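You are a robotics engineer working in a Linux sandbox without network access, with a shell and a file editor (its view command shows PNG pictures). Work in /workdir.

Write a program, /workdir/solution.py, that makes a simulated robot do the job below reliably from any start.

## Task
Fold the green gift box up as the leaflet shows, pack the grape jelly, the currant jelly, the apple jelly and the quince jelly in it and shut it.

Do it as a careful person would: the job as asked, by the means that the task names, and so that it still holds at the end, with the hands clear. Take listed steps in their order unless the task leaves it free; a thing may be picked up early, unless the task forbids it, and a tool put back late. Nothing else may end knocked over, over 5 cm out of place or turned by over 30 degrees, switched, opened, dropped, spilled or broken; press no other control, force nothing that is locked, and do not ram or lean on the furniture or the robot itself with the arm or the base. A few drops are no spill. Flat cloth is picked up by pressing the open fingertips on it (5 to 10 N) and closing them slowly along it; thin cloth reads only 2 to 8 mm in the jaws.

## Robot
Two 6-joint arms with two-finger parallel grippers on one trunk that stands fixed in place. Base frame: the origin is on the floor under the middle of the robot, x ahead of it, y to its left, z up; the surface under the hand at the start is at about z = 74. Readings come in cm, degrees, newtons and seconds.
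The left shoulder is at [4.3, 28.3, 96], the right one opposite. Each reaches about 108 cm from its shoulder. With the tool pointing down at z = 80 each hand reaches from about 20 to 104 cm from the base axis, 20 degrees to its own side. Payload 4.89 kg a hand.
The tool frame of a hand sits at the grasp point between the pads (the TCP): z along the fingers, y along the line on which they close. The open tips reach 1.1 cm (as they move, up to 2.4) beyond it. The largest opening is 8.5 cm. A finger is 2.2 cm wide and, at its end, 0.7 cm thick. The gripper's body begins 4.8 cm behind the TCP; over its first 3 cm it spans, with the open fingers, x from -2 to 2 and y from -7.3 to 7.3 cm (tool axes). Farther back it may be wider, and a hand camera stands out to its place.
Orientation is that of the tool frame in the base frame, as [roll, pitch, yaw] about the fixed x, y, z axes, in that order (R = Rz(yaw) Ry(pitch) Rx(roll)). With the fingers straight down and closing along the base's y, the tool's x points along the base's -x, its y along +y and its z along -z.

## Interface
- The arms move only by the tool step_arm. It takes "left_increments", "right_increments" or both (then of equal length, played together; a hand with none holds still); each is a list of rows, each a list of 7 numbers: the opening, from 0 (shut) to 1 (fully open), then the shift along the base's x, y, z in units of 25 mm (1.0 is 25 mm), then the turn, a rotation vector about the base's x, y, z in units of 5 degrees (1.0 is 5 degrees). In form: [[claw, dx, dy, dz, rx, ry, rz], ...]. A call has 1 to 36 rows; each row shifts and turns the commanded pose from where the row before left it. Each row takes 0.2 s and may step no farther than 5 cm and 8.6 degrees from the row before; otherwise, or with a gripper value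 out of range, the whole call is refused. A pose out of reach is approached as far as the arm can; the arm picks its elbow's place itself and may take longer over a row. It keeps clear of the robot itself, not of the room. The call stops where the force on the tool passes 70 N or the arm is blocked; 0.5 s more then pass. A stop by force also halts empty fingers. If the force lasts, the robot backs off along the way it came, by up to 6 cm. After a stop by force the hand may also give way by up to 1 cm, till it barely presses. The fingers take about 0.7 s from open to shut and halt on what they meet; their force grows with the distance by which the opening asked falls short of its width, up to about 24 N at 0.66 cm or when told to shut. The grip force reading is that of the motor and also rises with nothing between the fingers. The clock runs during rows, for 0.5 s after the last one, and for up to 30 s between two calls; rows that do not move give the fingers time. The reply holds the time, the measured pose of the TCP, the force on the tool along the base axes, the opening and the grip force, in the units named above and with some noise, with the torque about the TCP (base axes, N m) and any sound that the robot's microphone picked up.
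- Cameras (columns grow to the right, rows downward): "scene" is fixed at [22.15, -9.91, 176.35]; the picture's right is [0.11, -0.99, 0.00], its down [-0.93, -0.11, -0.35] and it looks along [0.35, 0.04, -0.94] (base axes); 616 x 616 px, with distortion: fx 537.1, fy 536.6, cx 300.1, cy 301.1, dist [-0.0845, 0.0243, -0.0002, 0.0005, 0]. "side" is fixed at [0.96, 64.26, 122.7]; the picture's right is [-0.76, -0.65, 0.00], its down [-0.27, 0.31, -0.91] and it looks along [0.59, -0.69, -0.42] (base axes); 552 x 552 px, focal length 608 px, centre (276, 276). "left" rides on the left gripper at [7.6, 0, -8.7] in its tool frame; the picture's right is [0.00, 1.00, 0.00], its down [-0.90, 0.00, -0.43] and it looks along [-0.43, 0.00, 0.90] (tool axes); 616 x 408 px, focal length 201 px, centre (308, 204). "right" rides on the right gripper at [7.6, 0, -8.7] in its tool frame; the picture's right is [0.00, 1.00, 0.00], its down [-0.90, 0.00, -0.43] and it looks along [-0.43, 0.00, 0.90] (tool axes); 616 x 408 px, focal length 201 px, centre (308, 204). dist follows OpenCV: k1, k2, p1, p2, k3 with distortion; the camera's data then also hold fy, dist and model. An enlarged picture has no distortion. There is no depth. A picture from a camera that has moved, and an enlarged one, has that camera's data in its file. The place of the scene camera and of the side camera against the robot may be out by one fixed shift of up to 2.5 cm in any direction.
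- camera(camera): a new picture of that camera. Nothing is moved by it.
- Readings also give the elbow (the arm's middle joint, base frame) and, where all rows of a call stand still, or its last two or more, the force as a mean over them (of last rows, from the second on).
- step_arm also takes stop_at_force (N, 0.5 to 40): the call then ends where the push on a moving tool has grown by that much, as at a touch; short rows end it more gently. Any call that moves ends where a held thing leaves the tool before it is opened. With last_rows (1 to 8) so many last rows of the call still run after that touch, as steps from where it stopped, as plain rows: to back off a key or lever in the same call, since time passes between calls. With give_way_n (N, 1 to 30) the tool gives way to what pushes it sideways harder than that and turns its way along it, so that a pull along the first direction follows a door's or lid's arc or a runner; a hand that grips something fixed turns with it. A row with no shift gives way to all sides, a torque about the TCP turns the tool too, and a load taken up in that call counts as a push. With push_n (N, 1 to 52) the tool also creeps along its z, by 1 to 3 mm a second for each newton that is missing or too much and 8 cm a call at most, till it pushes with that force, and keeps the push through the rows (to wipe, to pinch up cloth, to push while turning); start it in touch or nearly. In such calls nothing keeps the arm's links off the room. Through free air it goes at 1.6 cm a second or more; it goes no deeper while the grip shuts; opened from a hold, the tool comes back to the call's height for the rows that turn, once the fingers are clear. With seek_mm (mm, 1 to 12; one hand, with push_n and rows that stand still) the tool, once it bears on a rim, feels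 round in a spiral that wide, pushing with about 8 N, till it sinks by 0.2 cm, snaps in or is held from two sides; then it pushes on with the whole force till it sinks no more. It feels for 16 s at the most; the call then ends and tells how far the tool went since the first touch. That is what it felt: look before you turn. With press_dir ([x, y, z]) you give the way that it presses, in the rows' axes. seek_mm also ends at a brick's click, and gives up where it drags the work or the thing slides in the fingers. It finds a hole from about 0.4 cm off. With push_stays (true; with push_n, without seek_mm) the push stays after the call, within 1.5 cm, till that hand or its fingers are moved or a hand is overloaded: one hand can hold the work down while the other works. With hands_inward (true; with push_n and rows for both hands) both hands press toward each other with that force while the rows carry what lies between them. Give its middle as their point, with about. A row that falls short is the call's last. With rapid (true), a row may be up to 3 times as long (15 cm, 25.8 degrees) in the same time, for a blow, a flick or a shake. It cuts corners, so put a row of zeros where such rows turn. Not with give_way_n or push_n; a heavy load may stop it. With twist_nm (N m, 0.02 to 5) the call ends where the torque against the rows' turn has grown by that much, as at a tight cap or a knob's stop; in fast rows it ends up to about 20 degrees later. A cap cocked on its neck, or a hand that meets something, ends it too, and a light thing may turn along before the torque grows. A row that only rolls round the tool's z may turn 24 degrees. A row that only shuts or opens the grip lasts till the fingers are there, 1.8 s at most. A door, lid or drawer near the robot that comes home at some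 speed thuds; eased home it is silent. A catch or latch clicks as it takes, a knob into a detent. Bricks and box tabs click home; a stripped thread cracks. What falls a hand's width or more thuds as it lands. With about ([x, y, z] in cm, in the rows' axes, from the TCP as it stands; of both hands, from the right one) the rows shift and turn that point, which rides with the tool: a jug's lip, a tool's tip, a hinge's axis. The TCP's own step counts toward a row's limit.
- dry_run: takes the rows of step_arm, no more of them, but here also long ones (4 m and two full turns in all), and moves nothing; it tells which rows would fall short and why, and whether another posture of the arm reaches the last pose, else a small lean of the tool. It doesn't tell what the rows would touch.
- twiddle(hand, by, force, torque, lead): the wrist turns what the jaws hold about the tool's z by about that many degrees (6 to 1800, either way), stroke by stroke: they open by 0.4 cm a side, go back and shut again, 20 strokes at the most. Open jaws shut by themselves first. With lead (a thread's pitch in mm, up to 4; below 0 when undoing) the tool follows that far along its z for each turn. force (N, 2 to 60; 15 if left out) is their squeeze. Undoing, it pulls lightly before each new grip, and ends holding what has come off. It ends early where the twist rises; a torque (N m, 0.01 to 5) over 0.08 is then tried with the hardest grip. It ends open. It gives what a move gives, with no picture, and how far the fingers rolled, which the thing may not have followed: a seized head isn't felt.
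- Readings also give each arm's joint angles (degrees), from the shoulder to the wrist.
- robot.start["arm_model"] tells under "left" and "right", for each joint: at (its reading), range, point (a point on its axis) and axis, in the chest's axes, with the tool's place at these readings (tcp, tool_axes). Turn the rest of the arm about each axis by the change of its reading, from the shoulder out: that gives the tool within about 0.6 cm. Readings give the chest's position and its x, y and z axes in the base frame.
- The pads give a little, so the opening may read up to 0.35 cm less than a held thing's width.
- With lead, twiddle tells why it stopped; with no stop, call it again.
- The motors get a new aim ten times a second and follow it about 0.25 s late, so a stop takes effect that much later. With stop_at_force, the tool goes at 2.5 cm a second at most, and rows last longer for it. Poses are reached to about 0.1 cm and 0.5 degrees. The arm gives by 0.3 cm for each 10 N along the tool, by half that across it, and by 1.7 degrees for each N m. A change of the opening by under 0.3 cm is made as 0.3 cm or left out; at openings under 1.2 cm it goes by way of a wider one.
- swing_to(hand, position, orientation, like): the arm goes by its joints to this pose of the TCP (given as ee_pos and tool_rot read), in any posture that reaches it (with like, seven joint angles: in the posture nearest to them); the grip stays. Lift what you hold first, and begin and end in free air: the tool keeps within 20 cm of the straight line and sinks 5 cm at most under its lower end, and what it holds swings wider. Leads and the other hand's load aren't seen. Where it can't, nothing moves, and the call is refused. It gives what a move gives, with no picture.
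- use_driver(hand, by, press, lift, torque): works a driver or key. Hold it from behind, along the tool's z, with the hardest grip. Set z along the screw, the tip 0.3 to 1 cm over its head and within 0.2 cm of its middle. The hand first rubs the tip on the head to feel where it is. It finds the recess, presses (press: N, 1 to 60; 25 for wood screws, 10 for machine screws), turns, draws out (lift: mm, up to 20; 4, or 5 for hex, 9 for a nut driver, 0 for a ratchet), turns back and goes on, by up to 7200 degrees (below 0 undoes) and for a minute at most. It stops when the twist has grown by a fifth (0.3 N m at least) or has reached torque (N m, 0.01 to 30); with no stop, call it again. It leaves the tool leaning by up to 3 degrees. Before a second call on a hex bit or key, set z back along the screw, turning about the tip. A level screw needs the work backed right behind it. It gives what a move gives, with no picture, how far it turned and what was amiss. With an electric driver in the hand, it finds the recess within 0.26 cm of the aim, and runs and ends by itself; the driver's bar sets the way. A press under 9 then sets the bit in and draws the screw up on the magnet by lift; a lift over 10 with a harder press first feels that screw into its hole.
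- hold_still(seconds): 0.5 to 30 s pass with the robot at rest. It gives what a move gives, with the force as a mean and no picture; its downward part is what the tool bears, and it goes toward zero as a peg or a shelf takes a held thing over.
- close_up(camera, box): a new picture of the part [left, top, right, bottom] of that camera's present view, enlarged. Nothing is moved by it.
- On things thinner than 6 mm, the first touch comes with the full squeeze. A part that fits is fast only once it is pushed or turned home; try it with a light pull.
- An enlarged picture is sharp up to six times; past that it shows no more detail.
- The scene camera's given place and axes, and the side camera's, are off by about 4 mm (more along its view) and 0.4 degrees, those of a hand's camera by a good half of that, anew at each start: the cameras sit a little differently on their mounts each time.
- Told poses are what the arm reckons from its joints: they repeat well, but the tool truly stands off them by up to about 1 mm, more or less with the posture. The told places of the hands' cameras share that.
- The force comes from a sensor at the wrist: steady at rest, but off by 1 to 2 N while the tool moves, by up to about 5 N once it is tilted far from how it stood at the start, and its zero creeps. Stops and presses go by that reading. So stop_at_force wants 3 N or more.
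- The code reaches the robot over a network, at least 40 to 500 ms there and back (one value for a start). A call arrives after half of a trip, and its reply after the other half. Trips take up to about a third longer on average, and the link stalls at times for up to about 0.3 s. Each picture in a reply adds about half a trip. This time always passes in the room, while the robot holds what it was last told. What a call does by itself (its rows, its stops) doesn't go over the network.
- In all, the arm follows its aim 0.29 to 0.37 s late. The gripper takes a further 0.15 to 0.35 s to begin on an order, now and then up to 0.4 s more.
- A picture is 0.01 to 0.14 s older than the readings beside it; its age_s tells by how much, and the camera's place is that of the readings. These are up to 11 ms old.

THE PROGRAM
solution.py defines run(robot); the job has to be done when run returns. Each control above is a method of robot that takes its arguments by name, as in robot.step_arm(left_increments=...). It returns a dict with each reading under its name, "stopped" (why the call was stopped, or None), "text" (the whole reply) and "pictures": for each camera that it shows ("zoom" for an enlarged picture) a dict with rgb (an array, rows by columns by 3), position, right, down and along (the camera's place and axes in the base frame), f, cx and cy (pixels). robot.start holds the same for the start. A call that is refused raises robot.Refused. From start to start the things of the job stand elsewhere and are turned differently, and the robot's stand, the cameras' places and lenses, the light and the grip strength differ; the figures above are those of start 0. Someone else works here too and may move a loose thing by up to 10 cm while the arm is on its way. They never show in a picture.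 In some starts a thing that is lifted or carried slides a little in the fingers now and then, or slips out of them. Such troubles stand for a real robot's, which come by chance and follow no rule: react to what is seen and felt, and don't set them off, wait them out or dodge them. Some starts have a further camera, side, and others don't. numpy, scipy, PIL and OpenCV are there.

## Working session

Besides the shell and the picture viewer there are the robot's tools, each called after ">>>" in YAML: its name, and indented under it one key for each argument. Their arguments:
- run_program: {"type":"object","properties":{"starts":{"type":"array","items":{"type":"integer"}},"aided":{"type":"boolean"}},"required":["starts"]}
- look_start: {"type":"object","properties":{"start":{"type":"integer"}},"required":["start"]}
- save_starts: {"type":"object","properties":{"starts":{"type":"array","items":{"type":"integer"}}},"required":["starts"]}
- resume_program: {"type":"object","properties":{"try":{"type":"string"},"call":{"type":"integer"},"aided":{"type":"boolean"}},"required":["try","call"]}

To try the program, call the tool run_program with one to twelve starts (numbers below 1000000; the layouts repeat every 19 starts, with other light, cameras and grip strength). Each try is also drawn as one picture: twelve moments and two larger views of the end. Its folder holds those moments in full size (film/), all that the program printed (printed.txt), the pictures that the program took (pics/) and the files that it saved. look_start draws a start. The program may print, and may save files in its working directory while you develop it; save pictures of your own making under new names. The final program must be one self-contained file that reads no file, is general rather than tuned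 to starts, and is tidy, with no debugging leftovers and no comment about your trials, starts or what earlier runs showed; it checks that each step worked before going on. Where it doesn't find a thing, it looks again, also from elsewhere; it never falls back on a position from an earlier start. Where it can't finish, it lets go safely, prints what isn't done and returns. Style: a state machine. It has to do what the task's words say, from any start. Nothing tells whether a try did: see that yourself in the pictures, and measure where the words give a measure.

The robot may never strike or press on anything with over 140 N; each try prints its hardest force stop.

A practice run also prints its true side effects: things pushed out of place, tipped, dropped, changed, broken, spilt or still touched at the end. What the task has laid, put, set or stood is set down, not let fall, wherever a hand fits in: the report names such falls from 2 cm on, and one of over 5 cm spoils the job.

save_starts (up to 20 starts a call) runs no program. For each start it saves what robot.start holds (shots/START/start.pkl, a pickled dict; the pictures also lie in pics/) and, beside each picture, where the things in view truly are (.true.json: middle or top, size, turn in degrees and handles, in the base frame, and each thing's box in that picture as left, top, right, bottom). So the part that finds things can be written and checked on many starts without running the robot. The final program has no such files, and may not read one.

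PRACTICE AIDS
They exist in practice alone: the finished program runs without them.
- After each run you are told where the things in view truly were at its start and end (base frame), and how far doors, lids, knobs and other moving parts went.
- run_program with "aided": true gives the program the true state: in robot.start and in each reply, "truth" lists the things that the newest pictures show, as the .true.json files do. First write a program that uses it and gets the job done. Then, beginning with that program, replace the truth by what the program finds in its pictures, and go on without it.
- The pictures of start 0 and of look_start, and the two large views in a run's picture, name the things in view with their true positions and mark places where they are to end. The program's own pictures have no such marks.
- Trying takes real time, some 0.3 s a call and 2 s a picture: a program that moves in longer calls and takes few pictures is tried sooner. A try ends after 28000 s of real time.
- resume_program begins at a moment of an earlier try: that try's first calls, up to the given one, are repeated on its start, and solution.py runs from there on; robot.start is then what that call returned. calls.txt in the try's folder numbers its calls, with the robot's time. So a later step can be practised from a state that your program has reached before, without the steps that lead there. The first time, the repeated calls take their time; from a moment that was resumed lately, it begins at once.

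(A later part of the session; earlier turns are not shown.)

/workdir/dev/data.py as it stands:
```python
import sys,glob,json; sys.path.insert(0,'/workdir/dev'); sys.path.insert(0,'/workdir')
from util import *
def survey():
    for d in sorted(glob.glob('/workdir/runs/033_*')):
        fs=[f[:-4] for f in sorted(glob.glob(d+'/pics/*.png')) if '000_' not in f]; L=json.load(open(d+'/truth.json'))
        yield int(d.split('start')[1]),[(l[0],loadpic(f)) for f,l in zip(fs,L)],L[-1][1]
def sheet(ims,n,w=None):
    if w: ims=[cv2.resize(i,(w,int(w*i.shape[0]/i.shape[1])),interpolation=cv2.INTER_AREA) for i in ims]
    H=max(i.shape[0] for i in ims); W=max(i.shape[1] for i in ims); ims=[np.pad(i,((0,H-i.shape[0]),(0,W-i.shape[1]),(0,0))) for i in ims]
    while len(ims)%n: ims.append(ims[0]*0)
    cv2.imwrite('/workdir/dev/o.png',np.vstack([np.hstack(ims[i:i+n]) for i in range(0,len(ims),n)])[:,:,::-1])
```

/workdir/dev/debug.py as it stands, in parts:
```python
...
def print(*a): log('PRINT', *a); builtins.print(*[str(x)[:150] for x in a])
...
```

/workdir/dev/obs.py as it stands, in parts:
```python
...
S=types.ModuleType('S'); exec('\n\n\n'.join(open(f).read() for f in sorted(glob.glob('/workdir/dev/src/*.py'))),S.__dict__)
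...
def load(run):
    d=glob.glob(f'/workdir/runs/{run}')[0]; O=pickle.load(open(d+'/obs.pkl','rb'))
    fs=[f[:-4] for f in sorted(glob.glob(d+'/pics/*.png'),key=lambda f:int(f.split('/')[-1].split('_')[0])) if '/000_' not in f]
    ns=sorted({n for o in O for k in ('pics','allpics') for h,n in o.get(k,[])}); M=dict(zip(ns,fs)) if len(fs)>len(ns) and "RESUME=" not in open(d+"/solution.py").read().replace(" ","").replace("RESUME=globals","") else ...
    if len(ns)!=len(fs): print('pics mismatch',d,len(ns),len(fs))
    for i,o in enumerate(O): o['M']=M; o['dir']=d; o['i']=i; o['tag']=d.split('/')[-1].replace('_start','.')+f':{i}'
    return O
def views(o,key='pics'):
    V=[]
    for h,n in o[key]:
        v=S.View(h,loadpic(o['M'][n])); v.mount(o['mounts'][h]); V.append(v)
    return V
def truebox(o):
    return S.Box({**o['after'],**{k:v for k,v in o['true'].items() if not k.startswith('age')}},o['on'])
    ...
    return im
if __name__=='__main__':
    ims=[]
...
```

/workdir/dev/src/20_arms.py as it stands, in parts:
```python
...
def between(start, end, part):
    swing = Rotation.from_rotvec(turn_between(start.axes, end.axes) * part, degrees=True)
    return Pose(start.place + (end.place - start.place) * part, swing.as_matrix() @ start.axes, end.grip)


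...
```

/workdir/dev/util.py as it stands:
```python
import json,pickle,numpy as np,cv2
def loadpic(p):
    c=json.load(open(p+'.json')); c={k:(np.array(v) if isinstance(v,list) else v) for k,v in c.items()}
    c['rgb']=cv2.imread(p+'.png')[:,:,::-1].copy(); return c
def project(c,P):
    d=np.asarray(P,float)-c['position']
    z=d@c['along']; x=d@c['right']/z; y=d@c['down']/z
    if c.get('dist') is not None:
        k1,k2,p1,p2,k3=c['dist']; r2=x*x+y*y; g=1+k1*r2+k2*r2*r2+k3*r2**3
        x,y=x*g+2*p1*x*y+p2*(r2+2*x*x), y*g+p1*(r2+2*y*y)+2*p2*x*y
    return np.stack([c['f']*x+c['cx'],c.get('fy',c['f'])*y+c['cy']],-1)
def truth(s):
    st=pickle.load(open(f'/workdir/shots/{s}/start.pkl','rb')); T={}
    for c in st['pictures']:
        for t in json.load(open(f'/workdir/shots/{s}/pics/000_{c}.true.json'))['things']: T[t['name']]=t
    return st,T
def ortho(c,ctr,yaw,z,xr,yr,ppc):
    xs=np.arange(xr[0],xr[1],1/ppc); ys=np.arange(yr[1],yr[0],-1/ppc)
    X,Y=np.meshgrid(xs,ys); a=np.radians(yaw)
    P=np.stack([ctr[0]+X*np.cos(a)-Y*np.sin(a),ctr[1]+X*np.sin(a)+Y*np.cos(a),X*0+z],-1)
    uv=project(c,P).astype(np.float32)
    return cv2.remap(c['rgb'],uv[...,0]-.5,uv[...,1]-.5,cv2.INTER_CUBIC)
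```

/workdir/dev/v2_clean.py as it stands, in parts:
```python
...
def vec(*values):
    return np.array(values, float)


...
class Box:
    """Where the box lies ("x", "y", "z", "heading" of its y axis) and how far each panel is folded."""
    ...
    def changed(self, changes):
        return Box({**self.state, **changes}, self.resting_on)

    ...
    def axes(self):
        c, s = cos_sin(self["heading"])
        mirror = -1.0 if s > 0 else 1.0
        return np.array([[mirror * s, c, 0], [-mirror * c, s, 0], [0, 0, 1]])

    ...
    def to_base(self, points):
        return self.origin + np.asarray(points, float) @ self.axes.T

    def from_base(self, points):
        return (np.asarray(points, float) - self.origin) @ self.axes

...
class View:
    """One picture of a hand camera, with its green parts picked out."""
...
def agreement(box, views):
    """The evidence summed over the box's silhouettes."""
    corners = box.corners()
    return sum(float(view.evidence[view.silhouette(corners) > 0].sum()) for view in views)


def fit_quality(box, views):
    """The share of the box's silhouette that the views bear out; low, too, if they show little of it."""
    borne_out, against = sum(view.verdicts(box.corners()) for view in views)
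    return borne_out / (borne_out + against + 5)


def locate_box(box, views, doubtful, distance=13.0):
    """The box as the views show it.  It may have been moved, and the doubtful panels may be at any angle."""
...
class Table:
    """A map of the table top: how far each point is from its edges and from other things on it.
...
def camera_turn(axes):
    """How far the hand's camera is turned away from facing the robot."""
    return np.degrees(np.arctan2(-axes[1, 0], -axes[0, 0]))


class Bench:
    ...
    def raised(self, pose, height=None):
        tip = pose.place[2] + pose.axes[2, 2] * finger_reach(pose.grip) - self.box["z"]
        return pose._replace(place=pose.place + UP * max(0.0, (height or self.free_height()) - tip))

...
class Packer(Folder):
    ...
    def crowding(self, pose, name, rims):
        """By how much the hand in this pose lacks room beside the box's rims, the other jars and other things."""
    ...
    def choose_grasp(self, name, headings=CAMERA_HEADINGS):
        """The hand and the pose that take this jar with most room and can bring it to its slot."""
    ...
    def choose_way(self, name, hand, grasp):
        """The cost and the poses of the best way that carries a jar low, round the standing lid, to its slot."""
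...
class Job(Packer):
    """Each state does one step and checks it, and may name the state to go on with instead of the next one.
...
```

```bash
cd /workdir && cat dev/t24.py; cat dev/src/55_plan.py; cat dev/src/50_table.py
```

```text
"""clearance of planned carry ways"""
from obs import *
import os
def gap(way,rims):
    poses=[S.between(a,b,p) for a,b in zip(way,way[1:]) for p in np.linspace(0.05,1,20)]
    P=S.HAND_PARTS+[(S.vec(0,0,1.2),2.3)]
    off=np.array([p[0] for p in P]); rad=np.array([p[1] for p in P])
    parts=np.array([p.place+off@p.axes.T for p in poses]); g=(np.linalg.norm(parts[:,:,None]-rims,axis=-1).min(-1)-rad)
    i,j=np.unravel_index(g.argmin(),g.shape); return g.min(),i//20,j
from collections import Counter
H=Counter(); t0=time.time(); cnt=0
for d in sorted(glob.glob('/workdir/runs/04[015]_start*')+glob.glob('/workdir/runs/03[679]_start*'),reverse=True):
    n=int(d.split('start')[1])
    if not os.path.exists(d+'/saved.pkl'): continue
    sv=pickle.load(open(d+'/saved.pkl','rb'))
    got=[st for st in sv.values() if st['state']=='pack the grape jelly'][:1]
    if not got or len(got[0]['jars'])<4: continue
    st=got[0]; j=S.Job.__new__(S.Job); j.table=S.Table.__new__(S.Table); j.table.__dict__=st['table']; j.box=S.Box(st['box']); j.jars=dict(st['jars']); j.packed={}
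    rims=j.box.to_base(j.box.rims())
    for name in S.JELLIES:
        hand,grasp=j.choose_grasp(name); cost,way=j.choose_way(name,hand,grasp); cnt+=1
        g,seg,part=gap(way,rims); lean=round(np.degrees(np.arccos(-grasp.axes[2,2])))
        reach=min(S.reach_margin(hand,p) for p in [j.raised(grasp,10.0),*way]); H[round(g*2)/2]+=1
        if g<0.9 or way[0].place[2]-way[-1].place[2]>0.1 or reach<1: print(d[-11:],n%19,name[:3],hand[0],'lean',lean,'cam',round(S.camera_turn(grasp.axes)),j.box.from_base(grasp.place)[:2].round(),[tuple(j.box.from_base(p.place).round().astype(int).tolist()) for p in way[1:]],f'gap {g:.1f} seg{seg} part{part} reach {reach:.1f} cost {cost:.1f}')
        j.packed[name]=j.box.from_base(way[-1].place)*(1,1,0); j.jars[name]=j.box.to_base(j.packed[name])
print(sorted((float(k),v) for k,v in H.items()),(time.time()-t0)/cnt)
# ------------------------------------------------------------------------------- where to work

# What a step needs, in the box frame: patches (x0, x1, y0, y1) free for the fingers, spots that have
# to be on the table, and where the wrists of the front hand and the lid hand have to get to.
Needs = namedtuple("Needs", "free on_table front_wrist lid_wrist")
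NEAR_SIDE_NEEDS = Needs([(13, 17, -4.5, 0)], [(16.5, -1.5)], [(6, -2)], [(-2, 15)])
FAR_SIDE_NEEDS = Needs([(-18.5, -13, -4.5, 0)], [(-16.5, -1.5)], [(-15.6, -1.5)], [(2, 15)])
EAR_NEEDS = Needs([(-17, 15.5, -12, 12)], [], [(-14.5, -7.5)], [(-14.5, 7.5)])
FRONT_NEEDS = Needs([(1, 8.5, -26, -18)], [(4.7, -18)], [(0, 3)], [(8.6, 10.4)])
LID_NEEDS = Needs([(-3.5, 3.5, 30, 38), (-7, 7, 26, 31), (-17.5, 16, 19, 25), (-16, 15, 0, 19), (-4, 4, -16, -8)],
                  [(0, 33.5), (15.3, 21.5), (-15.3, 21.5)], [(0, 4.6), (-3.4, 0)], [(-14.4, 21.5), (-3.4, 2)])
PACK_NEEDS = Needs([(-12, 12, -11, 29), (-3.5, 3.5, 29, 33)], [(15.5, 7), (15.5, 25)], [(-3.4, 3.5)], [(-3.4, -1.9)])
FOOTPRINT = [(x, y) for x in (-9.5, 9.5) for y in (-7.4, 7.4)] + [(2, 24)]
GREATEST_SKEW = 20.0  # of the box's y axis against the line of the shoulders


def laid_out(places, points, height):
    """Box-frame points (x, y) for each place (x, y, heading) of the box, in the base frame."""
    (c, s), points = cos_sin(places[:, 2:]), np.array(points, float)
    x, y = points[:, 0] * np.where(s > 0, -1, 1), points[:, 1]
    return np.stack([places[:, :1] + x * s + y * c, places[:, 1:2] - x * c + y * s, 0 * (x * s) + height], -1)


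def better_place(box, needs, table, jars):
    """The box at a place that suits the first of the needs better than its own does, or None."""
    crosswise = 90.0 * np.sign(box["heading"])
    here = vec(box["x"], box["y"], box["heading"])
    headings = crosswise + np.linspace(-GREATEST_SKEW, GREATEST_SKEW, 9) if box.lid_lies_flat else here[2:]
    grid = np.meshgrid(np.arange(50.0, 83.0), np.arange(-24.0, 24.5, 1.5), headings)
    places = np.vstack([here, np.stack(grid, -1).reshape(-1, 3)])
    rims = np.unique(np.round(box.rims()[:, :2]), axis=0)

    def least_room(points, where=places):
        return table.room(laid_out(where, points, 0), jars).min(1)

    def slack(need):
        free = [(x, y) for x0, x1, y0, y1 in need.free
                for x in np.linspace(x0, x1, int((x1 - x0) / 3) + 2)
                for y in np.linspace(y0, y1, int((y1 - y0) / 3) + 2)]
        hands = HANDS if crosswise < 0 else HANDS[::-1]
        reach = [spare_reach(hand, laid_out(places, wrists, box["z"] + 35)).min(1) - 0.5
                 for hand, wrists in zip(hands, (need.front_wrist, need.lid_wrist))]
        on_table = table.from_edge(laid_out(places, [*need.on_table, *FOOTPRINT], 0)).min(1) - 0.5
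        return np.array([least_room(free) - 0.5, least_room(rims) - 0.3, on_table, *reach])

    def shortfall(slacks, wanted=0.0):
        return np.maximum(wanted - slacks, 0).sum(0)

    now = slack(needs[0])
    skew = np.abs(places[:, 2] - crosswise)
    trouble = shortfall(now) + np.maximum(skew - GREATEST_SKEW - 3, 0)
    if trouble[0] == 0:
        return None
    swept = np.min([least_room(rims, here + part * (places - here)) for part in np.linspace(0.15, 0.9, 6)], 0)
    trouble += np.maximum(min(0.5, now[1, 0]) - swept, 0)
    cost = (20 * trouble + 3 * shortfall(now, 1.5) + 0.3 * shortfall(now, 4.0) + 0.3 * np.maximum(2 - swept, 0)
            + sum(np.minimum(0.5 * shortfall(slack(need), 1.5), 1.0) for need in needs[1:])
            + 0.03 * skew + 0.02 * np.linalg.norm((places - here) * (1, 1, 0.3), axis=1))
    best = cost.argmin()
    return box.changed(dict(zip(("x", "y", "heading"), places[best]))) if trouble[best] < trouble[0] - 0.2 or (
        trouble[best] == 0) else None
class Table:
    """A map of the table top: how far each point is from its edges and from other things on it.

    The top is plain, so whatever shows as an edge in most views, laid onto its plane, is either one
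    of its own straight edges or a thing that stands on it.
    """

    CELL = 0.5

    def __init__(self, views, box, jars):
        self.centre = box.origin
        grid = table_grid(self.centre, 65.0, self.CELL)
        self.corner = grid[0, 0, :2]
        faint, sharp, weight = np.zeros((3, *grid.shape[:2]))
        for view in views:
            rgb = balanced(view, self.centre)
            if rgb is None:
                continue
            pixels, depth = view.project(grid)
            shade = np.log(view.sample(cv2.GaussianBlur(rgb, (0, 0), 0.7), pixels) + 0.1)
            contrast = np.hypot(*np.gradient(shade, axis=(0, 1))).max(-1)
            slant = np.linalg.norm((grid - view.place)[..., :2], axis=-1) / (view.place[2] - box["z"])
            seen = (view.sample(self._open_part(view, rgb, box, jars), pixels) > 0.99) & (depth > 3)
            trust = ndimage.binary_erosion(seen, np.ones((3, 3))) / (1 + slant ** 2)
            faint += trust * np.minimum(contrast / 0.06, 1)
            sharp += trust * np.minimum(contrast / 0.15, 1)
            weight += trust
        weight[weight == 0] = np.nan
        self.edges, standing = [], np.array([self.centre, *jars])
        self._find_edge(faint / weight, 180, 45, standing)
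        self.edges = self.edges or [(vec(-1, 0, 0), 12.0)]  # the blank's floor does lie on the table
        for heading in (90, -90):
            self._find_edge(faint / weight, heading, 30, standing)
        taken = (sharp / weight > 0.45) & (self.from_edge(grid) > 2.5)
        for place in jars:
            taken &= np.linalg.norm(grid - place, axis=-1) > JAR_RADIUS + 3.5
        taken = ndimage.binary_fill_holes(ndimage.binary_closing(taken, iterations=3))
        taken = ndimage.binary_opening(taken, np.ones((3, 3)))
        self.distance = (ndimage.distance_transform_edt(~taken) - ndimage.distance_transform_edt(taken)) * self.CELL

    @staticmethod
    def _open_part(view, rgb, box, jars):
        """The part of a picture that is not hidden by the gripper, the box or a jar."""
        dark, _ = ndimage.label(rgb.max(-1) < 0.4)
        own = np.isin(dark, dark[-1][dark[-1] > 0])
        hidden = view.silhouette(box.corners())
        ring = [(*(JAR_RADIUS * vec(*cos_sin(angle))), z) for angle in range(0, 360, 30) for z in (0, JAR_HEIGHT)]
        for place in jars:
            pixels, depth = view.project(place + np.array(ring))
            if depth.min() > 3:
                cv2.fillConvexPoly(hidden, cv2.convexHull(pixels.astype(np.int32)), 1)
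        return ~(ndimage.binary_dilation(own, iterations=8) | ndimage.binary_dilation(hidden, iterations=3))

    def _find_edge(self, edginess, heading, half_length, standing):
        """Adds the clearest line that lies about in this direction, beyond the standing things, if there is one."""
        best, distances = (0.3, None), np.arange(4.0, 62.0, self.CELL)
        for angle in np.arange(heading - 10, heading + 10.1, 0.5):
            c, s = cos_sin(angle)
            along = np.arange(-half_length, half_length, 1.0)[:, None] * vec(-s, c, 0)
            points = self.centre + distances[:, None, None] * vec(c, s, 0) + along
            values = np.where(self.from_edge(points) > 0, self._look_up(edginess, points), np.nan)
            known = np.isfinite(values).sum(1)
            weakest = np.sort(values, 1)[np.arange(len(values)), known // 4]
            usual = np.nansum(values, 1) / np.maximum(known, 1)
            beyond = distances > ((standing - self.centre) @ vec(c, s, 0)).max()
            merit = np.where(beyond & (known > 20), (weakest + usual) / 2 - np.roll(usual, 6), 0)
            if merit.max() > best[0]:
                best = (merit.max(), (vec(c, s, 0), distances[merit.argmax()]))
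        if best[1]:
            self.edges.append(best[1])

    def _look_up(self, layer, points):
        cells = np.clip(np.round((points[..., :2] - self.corner) / self.CELL).astype(int), 0, len(layer) - 1)
        return layer[cells[..., 0], cells[..., 1]]

    def from_edge(self, points):
        inside = np.full(points.shape[:-1], 99.0)
        for outward, distance in self.edges:
            inside = np.minimum(inside, distance - (points - self.centre) @ outward)
        return inside

    def room(self, points, jars):
        """How far the points are from the nearest jar or other thing, the latter being known less well."""
        room = self._look_up(self.distance, points) - 1.0
        for place in jars:
            room = np.minimum(room, np.hypot(points[..., 0] - place[0], points[..., 1] - place[1]) - JAR_RADIUS)
        return room
```

```bash
cd /workdir && cat > dev/t26.py <<'EOF'
from obs import *
def gap(way,rims,jar=True):
    poses=[S.between(a,b,p) for a,b in zip(way,way[1:]) for p in np.linspace(0.05,1,20)]
    P=S.HAND_PARTS+([(S.vec(0,0,1.2),2.3)] if jar else [])
    off=np.array([p[0] for p in P]); rad=np.array([p[1] for p in P])
    parts=np.array([p.place+off@p.axes.T for p in poses]); g=(np.linalg.norm(parts[:,:,None]-rims,axis=-1).min(-1)-rad)
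    i,j=np.unravel_index(g.argmin(),g.shape); return round(g.min(),1),'seg',int(i//20),'at',int(i%20),'part',int(j)
sv=pickle.load(open(glob.glob('/workdir/runs/045_start88*')[0]+'/saved.pkl','rb'))
st=[s for s in sv.values() if s['state']=='pack the grape jelly'][0]
print({k:np.round(v,1) for k,v in st['jars'].items()},{k:round(v,1) for k,v in st['box'].items()})
j=S.Job.__new__(S.Job); j.table=S.Table.__new__(S.Table); j.table.__dict__=st['table']
for bw,fl in ((31,66),(35,54),(34.5,60)):
    j.box=S.Box({**st['box'],'x':80.1,'y':-2.0,'heading':96.1,'back wall':bw,'flap':fl})
    z=j.box['z']; j.jars={'grape':S.vec(81.2,25.9,z),'currant':S.vec(68.2,-37.3,z),'apple':S.vec(88.8,22.6,z),'quince':S.vec(87.4,-46.5,z)}; j.packed={}
    rims=j.box.to_base(j.box.rims())
    for name in S.JELLIES:
        hand,grasp=j.choose_grasp(name); cost,way=j.choose_way(name,hand,grasp)
        lean=round(np.degrees(np.arccos(-grasp.axes[2,2])))
        print(bw,name,hand,'lean',lean,'cam',round(S.camera_turn(grasp.axes)),j.box.from_base(grasp.place).round(1),'crowd',round(j.crowding(grasp,name,rims),2),'down',gap([j.raised(grasp,10.0),grasp],rims,False),'way',gap([grasp,*way],rims),[(*j.box.from_base(p.place).round().astype(int).tolist(),round(S.camera_turn(p.axes))) for p in way])
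        j.packed[name]=j.box.from_base(way[-1].place)*(1,1,0); j.jars[name]=j.box.to_base(j.packed[name])
EOF
python dev/t26.py; cat dev/src/20_arms.py | sed -n 1,400p | grep -n "def \|class " 
```

```text
{'apple': array([88.8, 22.5, 74. ]), 'grape': array([81.2, 26. , 74. ]), 'quince': array([ 87.8, -46.8,  74. ]), 'currant': array([ 68.2, -37.2,  74. ])} {'floor': 0.0, 'front wall': np.float64(89.4), 'wall top': 86.0, 'inner wall': 94.0, 'back wall': np.float64(34.4), 'lid': 0.0, 'flap': np.float64(58.6), 'near side': 90.0, 'near wing': np.float64(103.7), 'near tab': 0.0, 'near front ear': np.float64(90.0), 'near back ear': np.float64(90.0), 'far side': 90.0, 'far wing': np.float64(99.9), 'far tab': 0.0, 'far front ear': np.float64(94.6), 'far back ear': np.float64(90.1), 'x': np.float64(79.9), 'y': np.float64(-1.6), 'z': np.float64(74.0), 'heading': np.float64(95.3)}
31 grape left lean 20 cam -75 [-4.1 27.6  3.2] crowd 0.01 down (np.float64(1.4), 'seg', 0, 'at', 0, 'part', 0) way (np.float64(1.3), 'seg', 0, 'at', 8, 'part', 8) [(-4, 28, 20, -75), (-13, 28, 20, 6), (-13, 7, 20, 6), (-3, 4, 10, -84)]
31 currant right lean 0 cam 0 [ 15.6 -33.8   3.2] crowd 0.0 down (np.float64(19.6), 'seg', 0, 'at', 19, 'part', 3) way (np.float64(1.1), 'seg', 2, 'at', 16, 'part', 8) [(16, -34, 10, 0), (-3, -34, 10, 6), (-3, -2, 10, -84)]
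8:def finger_reach(grip):
14:def pointing_down(camera_side):
19:def spare_reach(hand, wrist):
24:def reach_margin(hand, pose):
29:def within_reach(hand, pose):
38:def between(start, end, part):
43:def rows_needed(start, end, shift, swing):
48:class Arms:
51:    def __init__(self, robot):
59:    def pose(self, hand, grip=None):
63:    def width(self, hand):
66:    def force(self, hand):
69:    def tip(self, hand):
73:    def play(self, paths, shift=3.0, swing=7.0, touch=None):
97:    def _subdivide(self, paths, shift, swing):
106:    def _rows(self, way):
120:    def move(self, hand, *poses, **options):
123:    def travel(self, paths):
132:    def stay(self, hand, seconds, grip=None):/workdir/dev/t26.py:18: RuntimeWarning: invalid value encountered in arccos
  lean=round(np.degrees(np.arccos(-grasp.axes[2,2])))
Traceback (most recent call last):
  File "/workdir/dev/t26.py", line 18, in <module>
    lean=round(np.degrees(np.arccos(-grasp.axes[2,2])))
ValueError: cannot convert float NaN to integer
```

```bash
cd /workdir && python - <<'EOF'
import cv2,numpy as np
d='/workdir/runs/049_start126/film/'
a=[cv2.imread(d+f) for f in ('09_704s.png','10_784s.png')]
print(a[0].shape)
h,w=a[0].shape[:2]
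c=[cv2.resize(x[int(h*.4):,:int(w*.6)],None,fx=1.7,fy=1.7,interpolation=cv2.INTER_CUBIC) for x in a]
cv2.imwrite('/workdir/dev/o.png',np.hstack(c))
EOF
```

```text
(400, 640, 3)
```

```bash
cd /workdir && sed -i 's/np.arccos(-grasp.axes\[2,2\])/np.arccos(min(1,-grasp.axes[2,2]))/; s/return round(g.min(),1)/return round(float(g.min()),1)/' dev/t26.py && python dev/t26.py | tail -12; cat dev/src/20_arms.py
```

```text
31 grape left lean 20 cam -75 [-4.1 27.6  3.2] crowd 0.01 down (1.4, 'seg', 0, 'at', 0, 'part', 0) way (1.3, 'seg', 0, 'at', 8, 'part', 8) [(-4, 28, 20, -75), (-13, 28, 20, 6), (-13, 7, 20, 6), (-3, 4, 10, -84)]
31 currant right lean 0 cam 0 [ 15.6 -33.8   3.2] crowd 0.0 down (19.6, 'seg', 0, 'at', 19, 'part', 3) way (1.1, 'seg', 2, 'at', 16, 'part', 8) [(16, -34, 10, 0), (-3, -34, 10, 6), (-3, -2, 10, -84)]
31 apple left lean 0 cam 30 [-11.3  23.5   3.2] crowd 3.37 down (0.3, 'seg', 0, 'at', 15, 'part', 7) way (0.3, 'seg', 0, 'at', 1, 'part', 7) [(-11, 24, 18, 30), (-11, 29, 18, 6), (13, 29, 18, 6), (12, 7, 18, 6), (3, 4, 10, 96)]
31 quince right lean 0 cam 0 [ -2.5 -45.    3.2] crowd 0.0 down (29.8, 'seg', 0, 'at', 19, 'part', 3) way (1.1, 'seg', 2, 'at', 17, 'part', 8) [(-3, -45, 10, 0), (3, -45, 10, 6), (3, -2, 10, 96)]
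35 grape left lean 20 cam -75 [-4.1 27.6  3.2] crowd 0.0 down (2.3, 'seg', 0, 'at', 0, 'part', 0) way (1.8, 'seg', 1, 'at', 10, 'part', 0) [(-4, 28, 20, -75), (-13, 28, 20, 6), (-13, 7, 20, 6), (-3, 4, 10, -84)]
35 currant right lean 0 cam 0 [ 15.6 -33.8   3.2] crowd 0.0 down (19.6, 'seg', 0, 'at', 19, 'part', 3) way (1.1, 'seg', 2, 'at', 16, 'part', 8) [(16, -34, 10, 0), (-3, -34, 10, 6), (-3, -2, 10, -84)]
35 apple left lean 30 cam -75 [-11.3  23.5   3.2] crowd 5.7 down (0.0, 'seg', 0, 'at', 0, 'part', 0) way (-0.5, 'seg', 0, 'at', 10, 'part', 0) [(-11, 24, 20, -75), (-12, 24, 20, 6), (-13, 7, 20, 6), (3, 4, 10, -84)]
35 quince right lean 0 cam 0 [ -2.5 -45.    3.2] crowd 0.0 down (29.8, 'seg', 0, 'at', 19, 'part', 3) way (1.1, 'seg', 2, 'at', 17, 'part', 8) [(-3, -45, 10, 0), (3, -45, 10, 6), (3, -2, 10, 96)]
34.5 grape left lean 20 cam -75 [-4.1 27.6  3.2] crowd 0.0 down (2.2, 'seg', 0, 'at', 0, 'part', 0) way (1.9, 'seg', 0, 'at', 9, 'part', 8) [(-4, 28, 20, -75), (-13, 28, 20, 6), (-13, 7, 20, 6), (-3, 4, 10, -84)]
34.5 currant right lean 0 cam 0 [ 15.6 -33.8   3.2] crowd 0.0 down (19.6, 'seg', 0, 'at', 19, 'part', 3) way (1.1, 'seg', 2, 'at', 16, 'part', 8) [(16, -34, 10, 0), (-3, -34, 10, 6), (-3, -2, 10, -84)]
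34.5 apple left lean 20 cam -90 [-11.3  23.5   3.2] crowd 6.64 down (-0.1, 'seg', 0, 'at', 0, 'part', 0) way (-0.9, 'seg', 0, 'at', 12, 'part', 0) [(-11, 24, 20, -90), (-12, 24, 20, 6), (-13, 7, 20, 6), (3, 4, 10, 96)]
34.5 quince right lean 0 cam 0 [ -2.5 -45.    3.2] crowd 0.0 down (29.8, 'seg', 0, 'at', 19, 'part', 3) way (1.1, 'seg', 2, 'at', 17, 'part', 8) [(-3, -45, 10, 0), (3, -45, 10, 6), (3, -2, 10, 96)]
# ---------------------------------------------------------------------------------------- arms

FULL_OPENING = 8.53
SHOULDERS = {"left": vec(6, 42, 96), "right": vec(6, -42, 96)}  # the centres of the wrists' reach
ROW_SHIFT, ROW_TURN, ROWS_PER_CALL, ROW_TIME = 4.9, 8.5, 36, 0.2


def finger_reach(grip):
    """How far the fingertips stand out beyond the TCP at this opening."""
    shut = 1.0 - grip
    return np.sqrt(5.715 ** 2 - (3.76 - 4.25 * shut) ** 2) - 3.2 - 0.09 * shut


def pointing_down(camera_side):
    """Tool axes with the fingers down and the camera toward this heading."""
    return turn(UP, camera_side) @ np.diag([1.0, -1.0, -1.0])


def spare_reach(hand, wrist):
    """How much farther from its shoulder this hand's wrist could go."""
    return 92.0 - np.linalg.norm(wrist - SHOULDERS[hand], axis=-1)


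def reach_margin(hand, pose):
    """The same for a pose of the tool.  A leaning tool shortens the arm's last link."""
    return spare_reach(hand, pose.place - 24.2 * pose.axes[:, 2]) - 10.0 * (1 + pose.axes[2, 2])


def within_reach(hand, pose):
    """The pose, drawn in toward the shoulder if it lies beyond the arm's reach."""
    inward = (SHOULDERS[hand] - pose.place) * (1, 1, 0)
    for _ in range(40):
        if reach_margin(hand, pose) < 0.5:
            pose = pose._replace(place=pose.place + 0.5 * inward / np.linalg.norm(inward))
    return pose


def between(start, end, part):
    swing = Rotation.from_rotvec(turn_between(start.axes, end.axes) * part, degrees=True)
    return Pose(start.place + (end.place - start.place) * part, swing.as_matrix() @ start.axes, end.grip)


def rows_needed(start, end, shift, swing):
    return max(1, int(np.ceil(np.linalg.norm(end.place - start.place) / shift - 1e-6)),
               int(np.ceil(np.linalg.norm(turn_between(start.axes, end.axes)) / swing - 1e-6)))


class Arms:
    """Plays paths of tool poses and keeps the readings."""

    def __init__(self, robot):
        self.robot = robot
        self.reading = dict(robot.start)
        self.aim = {hand: self.pose(hand, min(1.0, self.width(hand) / FULL_OPENING)) for hand in HANDS}
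        self.holding = set()  # hands that keep pressing while the other one moves
        self.loaded = False  # whether a hand carries something that it must not lose
        self.heard = ""

    def pose(self, hand, grip=None):
        axes = Rotation.from_euler("xyz", self.reading[hand + "_tool_rot"], degrees=True).as_matrix()
        return Pose(vec(*self.reading[hand + "_ee_pos"]), axes, self.aim[hand].grip if grip is None else grip)

    def width(self, hand):
        return float(self.reading[hand + "_width"])

    def force(self, hand):
        return vec(*self.reading[hand + "_ft_force"])

    def tip(self, hand):
        pose = self.pose(hand)
        return pose.place + pose.axes[:, 2] * finger_reach(np.clip(self.width(hand) / FULL_OPENING, 0, 1))

    def play(self, paths, shift=3.0, swing=7.0, touch=None):
        """Moves the hands through their poses together.  Tells whether the touch (N) ended the move."""
        count = len(next(iter(paths.values())))
        resting = {hand: [self.aim[hand]] * count for hand in self.holding if hand not in paths}
        way = self._subdivide({**paths, **resting}, shift, swing)
        options = {"stop_at_force": touch} if touch else {}
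        while way:
            rows, done = self._rows(way)
            reply = self.robot.step_arm(**{hand + "_increments": rows[hand] for hand in rows}, **options)
            self.reading.update(reply)
            self.heard += str(reply.get("heard") or "")
            stop = reply["stopped"] or ("out of reach" if "out of reach" in reply["text"] else None)
            for hand in HANDS:
                if stop or hand not in rows:
                    self.aim[hand] = self.pose(hand)
            if stop and "left the tool" in stop and not self.loaded:
                done = max(0, int(stop.split()[3]) - 1)
            elif stop and "as was asked" in stop:
                return True
            elif stop:
                raise Setback("the move was stopped: " + stop)
            way = way[done:]
        return False

    def _subdivide(self, paths, shift, swing):
        way, last = [], {hand: self.aim[hand] for hand in paths}
        for poses in zip(*paths.values()):
            goal = dict(zip(paths, poses))
            count = max(rows_needed(last[hand], goal[hand], shift, swing) for hand in paths)
            way += [{hand: between(last[hand], goal[hand], (k + 1) / count) for hand in paths} for k in range(count)]
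            last = goal
        return way

    def _rows(self, way):
        rows, done = {hand: [] for hand in way[0]}, 0
        for goal in way:
            count = max(rows_needed(self.aim[hand], goal[hand], ROW_SHIFT + 0.05, ROW_TURN + 0.05) for hand in goal)
            if max(map(len, rows.values())) + count > ROWS_PER_CALL:
                break
            for hand, pose in goal.items():
                shift = (pose.place - self.aim[hand].place) / 2.5
                swing = turn_between(self.aim[hand].axes, pose.axes) / 5.0
                rows[hand] += [[float(pose.grip), *(shift / count).tolist(), *(swing / count).tolist()]] * count
                self.aim[hand] = pose
            done += 1
        return rows, done

    def move(self, hand, *poses, **options):
        return self.play({hand: poses}, **options)

    def travel(self, paths):
        """A quick move through free air; shorter paths wait at their ends."""
        self.holding -= set(paths)
        count = max(map(len, paths.values())) + 2
        self.play({hand: [*path, *[path[-1]] * (count - len(path))] for hand, path in paths.items()},
                  ROW_SHIFT, ROW_TURN)
        for hand in paths:
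            self.aim[hand] = self.pose(hand)

    def stay(self, hand, seconds, grip=None):
        pose = self.aim[hand] if grip is None else self.aim[hand]._replace(grip=grip)
        self.move(hand, *[pose] * int(round(seconds / ROW_TIME)))
```

```bash
cd /workdir && cat > dev/t27.py <<'EOF'
from obs import *
d='/workdir/runs/049_start126'
cams=[int(l.split()[0]) for l in open(d+'/calls.txt') if 'camera' in l]
fs=[f[:-4] for f in sorted(glob.glob(d+'/pics/*.png'),key=lambda f:int(f.split('/')[-1].split('_')[0])) if '/000_' not in f]
M=dict(zip(cams,fs))
sv=pickle.load(open(glob.glob('/workdir/runs/045_start88*')[0]+'/saved.pkl','rb'))
st=[s for s in sv.values() if s['state']=='pack the grape jelly'][0]
V=[S.View(M[c].split('_')[-1],loadpic(M[c])) for c in (354,355)]
for bw,fl,y in ((31,66,-2),(35,54,-2),(34.5,60,-1.8),(38,60,-1.8),(33,60,-2.3)):
    b=S.Box({**st['box'],'x':80.1,'y':y,'heading':96.1,'back wall':bw,'flap':fl})
    for doubt in ([],['back wall']):
        t=time.time(); f=S.locate_box(b,V,doubt)
        print(bw,doubt,{k:round(float(f[k]),1) for k in ('x','y','heading','back wall')},f.resting_on,round(S.fit_quality(f,V),2),round(S.agreement(f,V)),round(time.time()-t,2))
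EOF
python dev/t27.py; sed -n '/def behind_lid/,$p' dev/src/70_folds.py
```

```text
31 [] {'x': 79.7, 'y': -1.4, 'heading': 95.0, 'back wall': 31.0} floor 0.54 56891 0.37
31 ['back wall'] {'x': 79.7, 'y': -3.1, 'heading': 95.4, 'back wall': 20.3} floor 0.66 59363 0.49
35 [] {'x': 79.6, 'y': -0.2, 'heading': 94.6, 'back wall': 35.0} floor 0.38 47225 0.38
35 ['back wall'] {'x': 79.7, 'y': -3.2, 'heading': 95.4, 'back wall': 19.9} floor 0.66 59384 0.47
34.5 [] {'x': 79.6, 'y': -0.3, 'heading': 94.6, 'back wall': 34.5} floor 0.38 47524 0.36
34.5 ['back wall'] {'x': 79.7, 'y': -3.1, 'heading': 95.4, 'back wall': 20.2} floor 0.67 59356 0.47
38 [] {'x': 79.5, 'y': 0.1, 'heading': 94.3, 'back wall': 38.0} floor 0.39 44591 0.38
38 ['back wall'] {'x': 79.7, 'y': -3.1, 'heading': 95.4, 'back wall': 20.2} floor 0.67 59371 0.49
33 [] {'x': 79.9, 'y': -4.9, 'heading': 97.3, 'back wall': 33.0} floor 0.83 59927 0.38
33 ['back wall'] {'x': 79.9, 'y': -4.9, 'heading': 96.7, 'back wall': 19.7} floor 0.83 60906 0.5
    def behind_lid(self, wall, fold):
        """The pose from which the lid hand bears on the lid's outer face with back wall and lid at these angles."""
        angles = {"back wall": wall, "lid": fold}
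        if wall + fold <= 90:
            return self.bearing(posed("lid", 0, 26.3, angles), 1, 90, np.clip(85 - wall - fold, 10, 35), 2.0)
        radius = np.interp(wall + fold, (120, 150, 166, 180), (11.5, 7, 7, 10))
        return self.bearing(posed("lid", 0, 12.53 + radius, angles), 1, 90, 10)

    def tuck_in_lid(self):
        """One hand backs the box while the other swings the lid over; then the flap is tucked in under way."""
        (front, lid), behind = self.hands, self.behind_lid

        def tucking(fold, flap, radius):
            point = posed("flap", 0, 26.32 + radius, {"back wall": 90, "lid": fold, "flap": flap})
            return self.bearing(point, -1, -90, -10)

        wall, fold = self.box["back wall"], max(0.0, self.box["lid"])
        backing, first = self.tool(-90, -25), behind(wall - 8, fold)
        outside = self.shifted(first, (0, 5, 0))
        self.go({front: self.at((0, -10.5, 8.0), backing), lid: self.raised(outside)})
        self.confirm()
        self.ease(front, self.at((0, -10.5, 1.5), backing))
        self.arms.move(front, self.at((0, -8.6, 1.5), backing))
        self.arms.holding.add(front)
        self.ease(lid, outside)
        self.arms.move(lid, first, *[behind(angle, fold) for angle in steps(wall - 8, 90, 5)],
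                       *[behind(90, angle) for angle in steps(fold, 64, 5)])
        self.arms.holding = {lid}
        sprung = min(40.0, self.box["flap"] - 12)
        ready = tucking(64, sprung, 3.5)
        self.arms.move(front, self.at((0, -12, 2), backing), self.at((0, -12, 11), backing),
                       self.shifted(ready, (0, -1, 1)), ready,
                       *[tucking(64, flap, np.interp(flap, (50, 108), (3.5, 3))) for flap in steps(sprung, 108, 10)])
        parts = steps(0, 1, 1 / 6)
        self.arms.play({lid: [behind(90, 64 + 12 * part) for part in parts],
                        front: [tucking(64 + 12 * part, 108 - 2 * part, 3 - 0.8 * part) for part in parts]})
        self.shift(front, (0, -2, 0.5))
        self.shift(front, (0, -6, 4))

    def press_lid_home(self, angle):
        """Presses the tucked-in lid down from this angle till it is flush."""
        lid = self.hands[1]
        self.arms.move(lid, *[self.behind_lid(90, fold) for fold in steps(angle, 88.5, 3)])
        self.arms.stay(lid, 5.0)
        self.shift(lid, UP, shift=0.3)
        self.shift(lid, 4 * UP, shift=1.0)
```

```bash
cd /workdir && cat > dev/t28.py <<'EOF'
"""fit variants on the views taken while a jar is carried"""
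from obs import *
import os
from multiprocessing import Pool
cv2.setNumThreads(1)
def A(b,V): return S.locate_box(b,V,[])
def B(b,V): return S.locate_box(b,V,['back wall'])
def C(b,V): return S.locate_box(S.locate_box(b,V,['back wall']),V,['back wall'])
def D(b,V):
    return max((S.locate_box(b.changed({'back wall':b['back wall']-drop}),V,[]) for drop in (0,8,16)),key=lambda f:S.agreement(f,V))
def E(b,V):
    f=S.locate_box(b,V,['back wall']); return S.locate_box(b.changed({'back wall':f['back wall']}),V,[])
def one(run):
    out=[]
    try: O=load(run)
    except Exception as e: return out
    for o in O:
        if 'after' not in o or not str(o.get('state','')).startswith('pack') or 'true' not in o: continue
        V=views(o)
        if len(V)!=2 or min(v.place[2] for v in V)>95: continue
        b=S.Box(o['after'],o['on']); t=truebox(o); row=[]
        for pert in ({}, {'back wall':b['back wall']+14,'y':b['y']+2.7*np.sign(b['heading'])}, {'x':b['x']+4,'y':b['y']-5,'heading':b['heading']+10}):
            for F in (A,B,C,D,E):
                f=F(b.changed(pert),V); row.append((np.hypot(f['x']-t['x'],f['y']-t['y']),S.fit_quality(f,V),f.resting_on=='floor'))
        out.append(row)
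    return out
if __name__=='__main__':
    runs=[d.split('/')[-1] for d in sorted(glob.glob('/workdir/runs/04[01]_start*')) if os.path.exists(d+'/obs.pkl')]
    print(len(runs)); print(load(runs[0])[-5].keys())
    with Pool(2) as p: R=np.array(sum(p.map(one,runs[:12]),[]),float)
    print(R.shape)
    for k in range(R.shape[1]):
        e,q,fl=R[:,k].T; ok=q>0.6
        print(('plain','brushed','moved')[k//5],'ABCDE'[k%5],'median %.2f'%np.median(e),'max accepted %.2f'%e[ok].max(),'wrong&accepted',int(((e>1.0)&ok).sum()),'refused',int((~ok).sum()),'lid',int((fl==0).sum()),'min q good %.2f'%q[e<1].min())
EOF
timeout 560 python dev/t28.py
```

```text
22
dict_keys(['pics', 'allpics', 'mounts', 'T', 'state', 'before', 'on', 'doubtful', 'after', 'true', 'M', 'dir', 'i', 'tag'])
(48, 15, 3)
plain A median 0.13 max accepted 0.31 wrong&accepted 0 refused 0 lid 0 min q good 0.82
plain B median 0.13 max accepted 0.30 wrong&accepted 0 refused 0 lid 0 min q good 0.90
plain C median 0.14 max accepted 0.30 wrong&accepted 0 refused 0 lid 0 min q good 0.90
plain D median 0.13 max accepted 0.31 wrong&accepted 0 refused 0 lid 0 min q good 0.82
plain E median 0.13 max accepted 0.30 wrong&accepted 0 refused 0 lid 0 min q good 0.90
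brushed A median 0.15 max accepted 0.44 wrong&accepted 0 refused 9 lid 0 min q good 0.38
brushed B median 0.14 max accepted 1.92 wrong&accepted 1 refused 2 lid 0 min q good 0.75
brushed C median 0.13 max accepted 0.30 wrong&accepted 0 refused 1 lid 0 min q good 0.90
brushed D median 0.15 max accepted 0.29 wrong&accepted 0 refused 0 lid 0 min q good 0.73
brushed E median 0.14 max accepted 0.31 wrong&accepted 0 refused 1 lid 0 min q good 0.74
moved A median 0.14 max accepted 0.32 wrong&accepted 0 refused 5 lid 0 min q good 0.81
moved B median 0.14 max accepted 3.06 wrong&accepted 3 refused 0 lid 0 min q good 0.90
moved C median 0.14 max accepted 1.39 wrong&accepted 1 refused 0 lid 0 min q good 0.90
moved D median 0.14 max accepted 2.25 wrong&accepted 1 refused 4 lid 0 min q good 0.81
moved E median 0.15 max accepted 0.32 wrong&accepted 0 refused 5 lid 0 min q good 0.90
```

```bash
cd /workdir && cat > dev/t29.py <<'EOF'
from t28 import *
def one(run):
    out=[]
    for o in load(run):
        if 'after' not in o or not str(o.get('state','')).startswith('pack') or 'true' not in o: continue
        V=views(o)
        if len(V)!=2 or min(v.place[2] for v in V)>95: continue
        b=S.Box(o['after'],o['on']); t=truebox(o); row=[]
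        for pert in ({}, {'back wall':b['back wall']+14,'y':b['y']+2.7*np.sign(b['heading'])}, {'x':b['x']+4,'y':b['y']-5,'heading':b['heading']+10},{'x':b['x']-1,'y':b['y']+2,'heading':b['heading']-4}):
            f=C(b.changed(pert),V); row.append((np.hypot(f['x']-t['x'],f['y']-t['y']),S.fit_quality(f,V),f['back wall']-t['back wall'],b['back wall']-t['back wall'],'back wall' in o['true']))
        out.append(row)
    return out
if __name__=='__main__':
    runs=[d.split('/')[-1] for d in sorted(glob.glob('/workdir/runs/04[01]_start*')) if os.path.exists(d+'/obs.pkl')]
    with Pool(2) as p: R=np.array(sum(p.map(one,runs),[]),float)
    print(R.shape)
    for k in range(R.shape[1]):
        e,q,da,db,has=R[:,k].T; g=e<0.6; h=g&(has>0)
        print(k,'good q',np.sort(q[g])[:4],'wrong (e,q)',[(round(a,1),round(b,2)) for a,b in zip(e[~g].tolist(),q[~g].tolist())],'angle err',np.percentile(da[h],[0,10,50,90,100]),'before',np.percentile(db[h],[0,10,50,90,100]),h.sum())
EOF
timeout 570 python dev/t29.py; cat >> dev/t27.py <<'EOF'
print('twice')
for bw,fl,y in ((31,66,-2),(35,54,-2),(34.5,60,-1.8),(38,60,-1.8),(33,60,-2.3)):
    f=S.Box({**st['box'],'x':80.1,'y':y,'heading':96.1,'back wall':bw,'flap':fl})
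    for _ in range(2): f=S.locate_box(f,V,['back wall'])
    print(bw,{k:round(float(f[k]),1) for k in ('x','y','heading','back wall')},f.resting_on,round(S.fit_quality(f,V),2))
EOF
python dev/t27.py | tail -6
```

```text
pics mismatch /workdir/runs/041_start57 214 222
(69, 4, 5)
0 good q [0.9  0.9  0.91 0.92] wrong (e,q) [] angle err [-4.78 -1.2  -0.02  1.81  2.93] before [-2.24 -1.77 -0.53  1.24  3.18] 69
1 good q [0.78 0.9  0.9  0.91] wrong (e,q) [(3.3, 0.42), (3.2, 0.58)] angle err [-4.62 -1.03 -0.02  1.83  4.69] before [-2.24 -1.77 -0.53  1.23  3.18] 67
2 good q [0.9  0.9  0.91 0.92] wrong (e,q) [(1.4, 0.74)] angle err [-4.59 -1.1  -0.02  1.82  2.93] before [-2.24 -1.77 -0.53  1.24  3.18] 68
3 good q [0.9  0.9  0.91 0.92] wrong (e,q) [] angle err [-4.58 -1.2  -0.05  1.82  2.93] before [-2.24 -1.77 -0.53  1.24  3.18] 69
twice
31 {'x': 79.9, 'y': -4.9, 'heading': 96.5, 'back wall': 16.4} floor 0.82
35 {'x': 79.9, 'y': -4.9, 'heading': 96.5, 'back wall': 16.6} floor 0.83
34.5 {'x': 79.9, 'y': -4.9, 'heading': 96.5, 'back wall': 17.0} floor 0.82
38 {'x': 79.9, 'y': -4.9, 'heading': 96.5, 'back wall': 17.1} floor 0.83
33 {'x': 79.9, 'y': -4.9, 'heading': 96.6, 'back wall': 17.7} floor 0.84
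```

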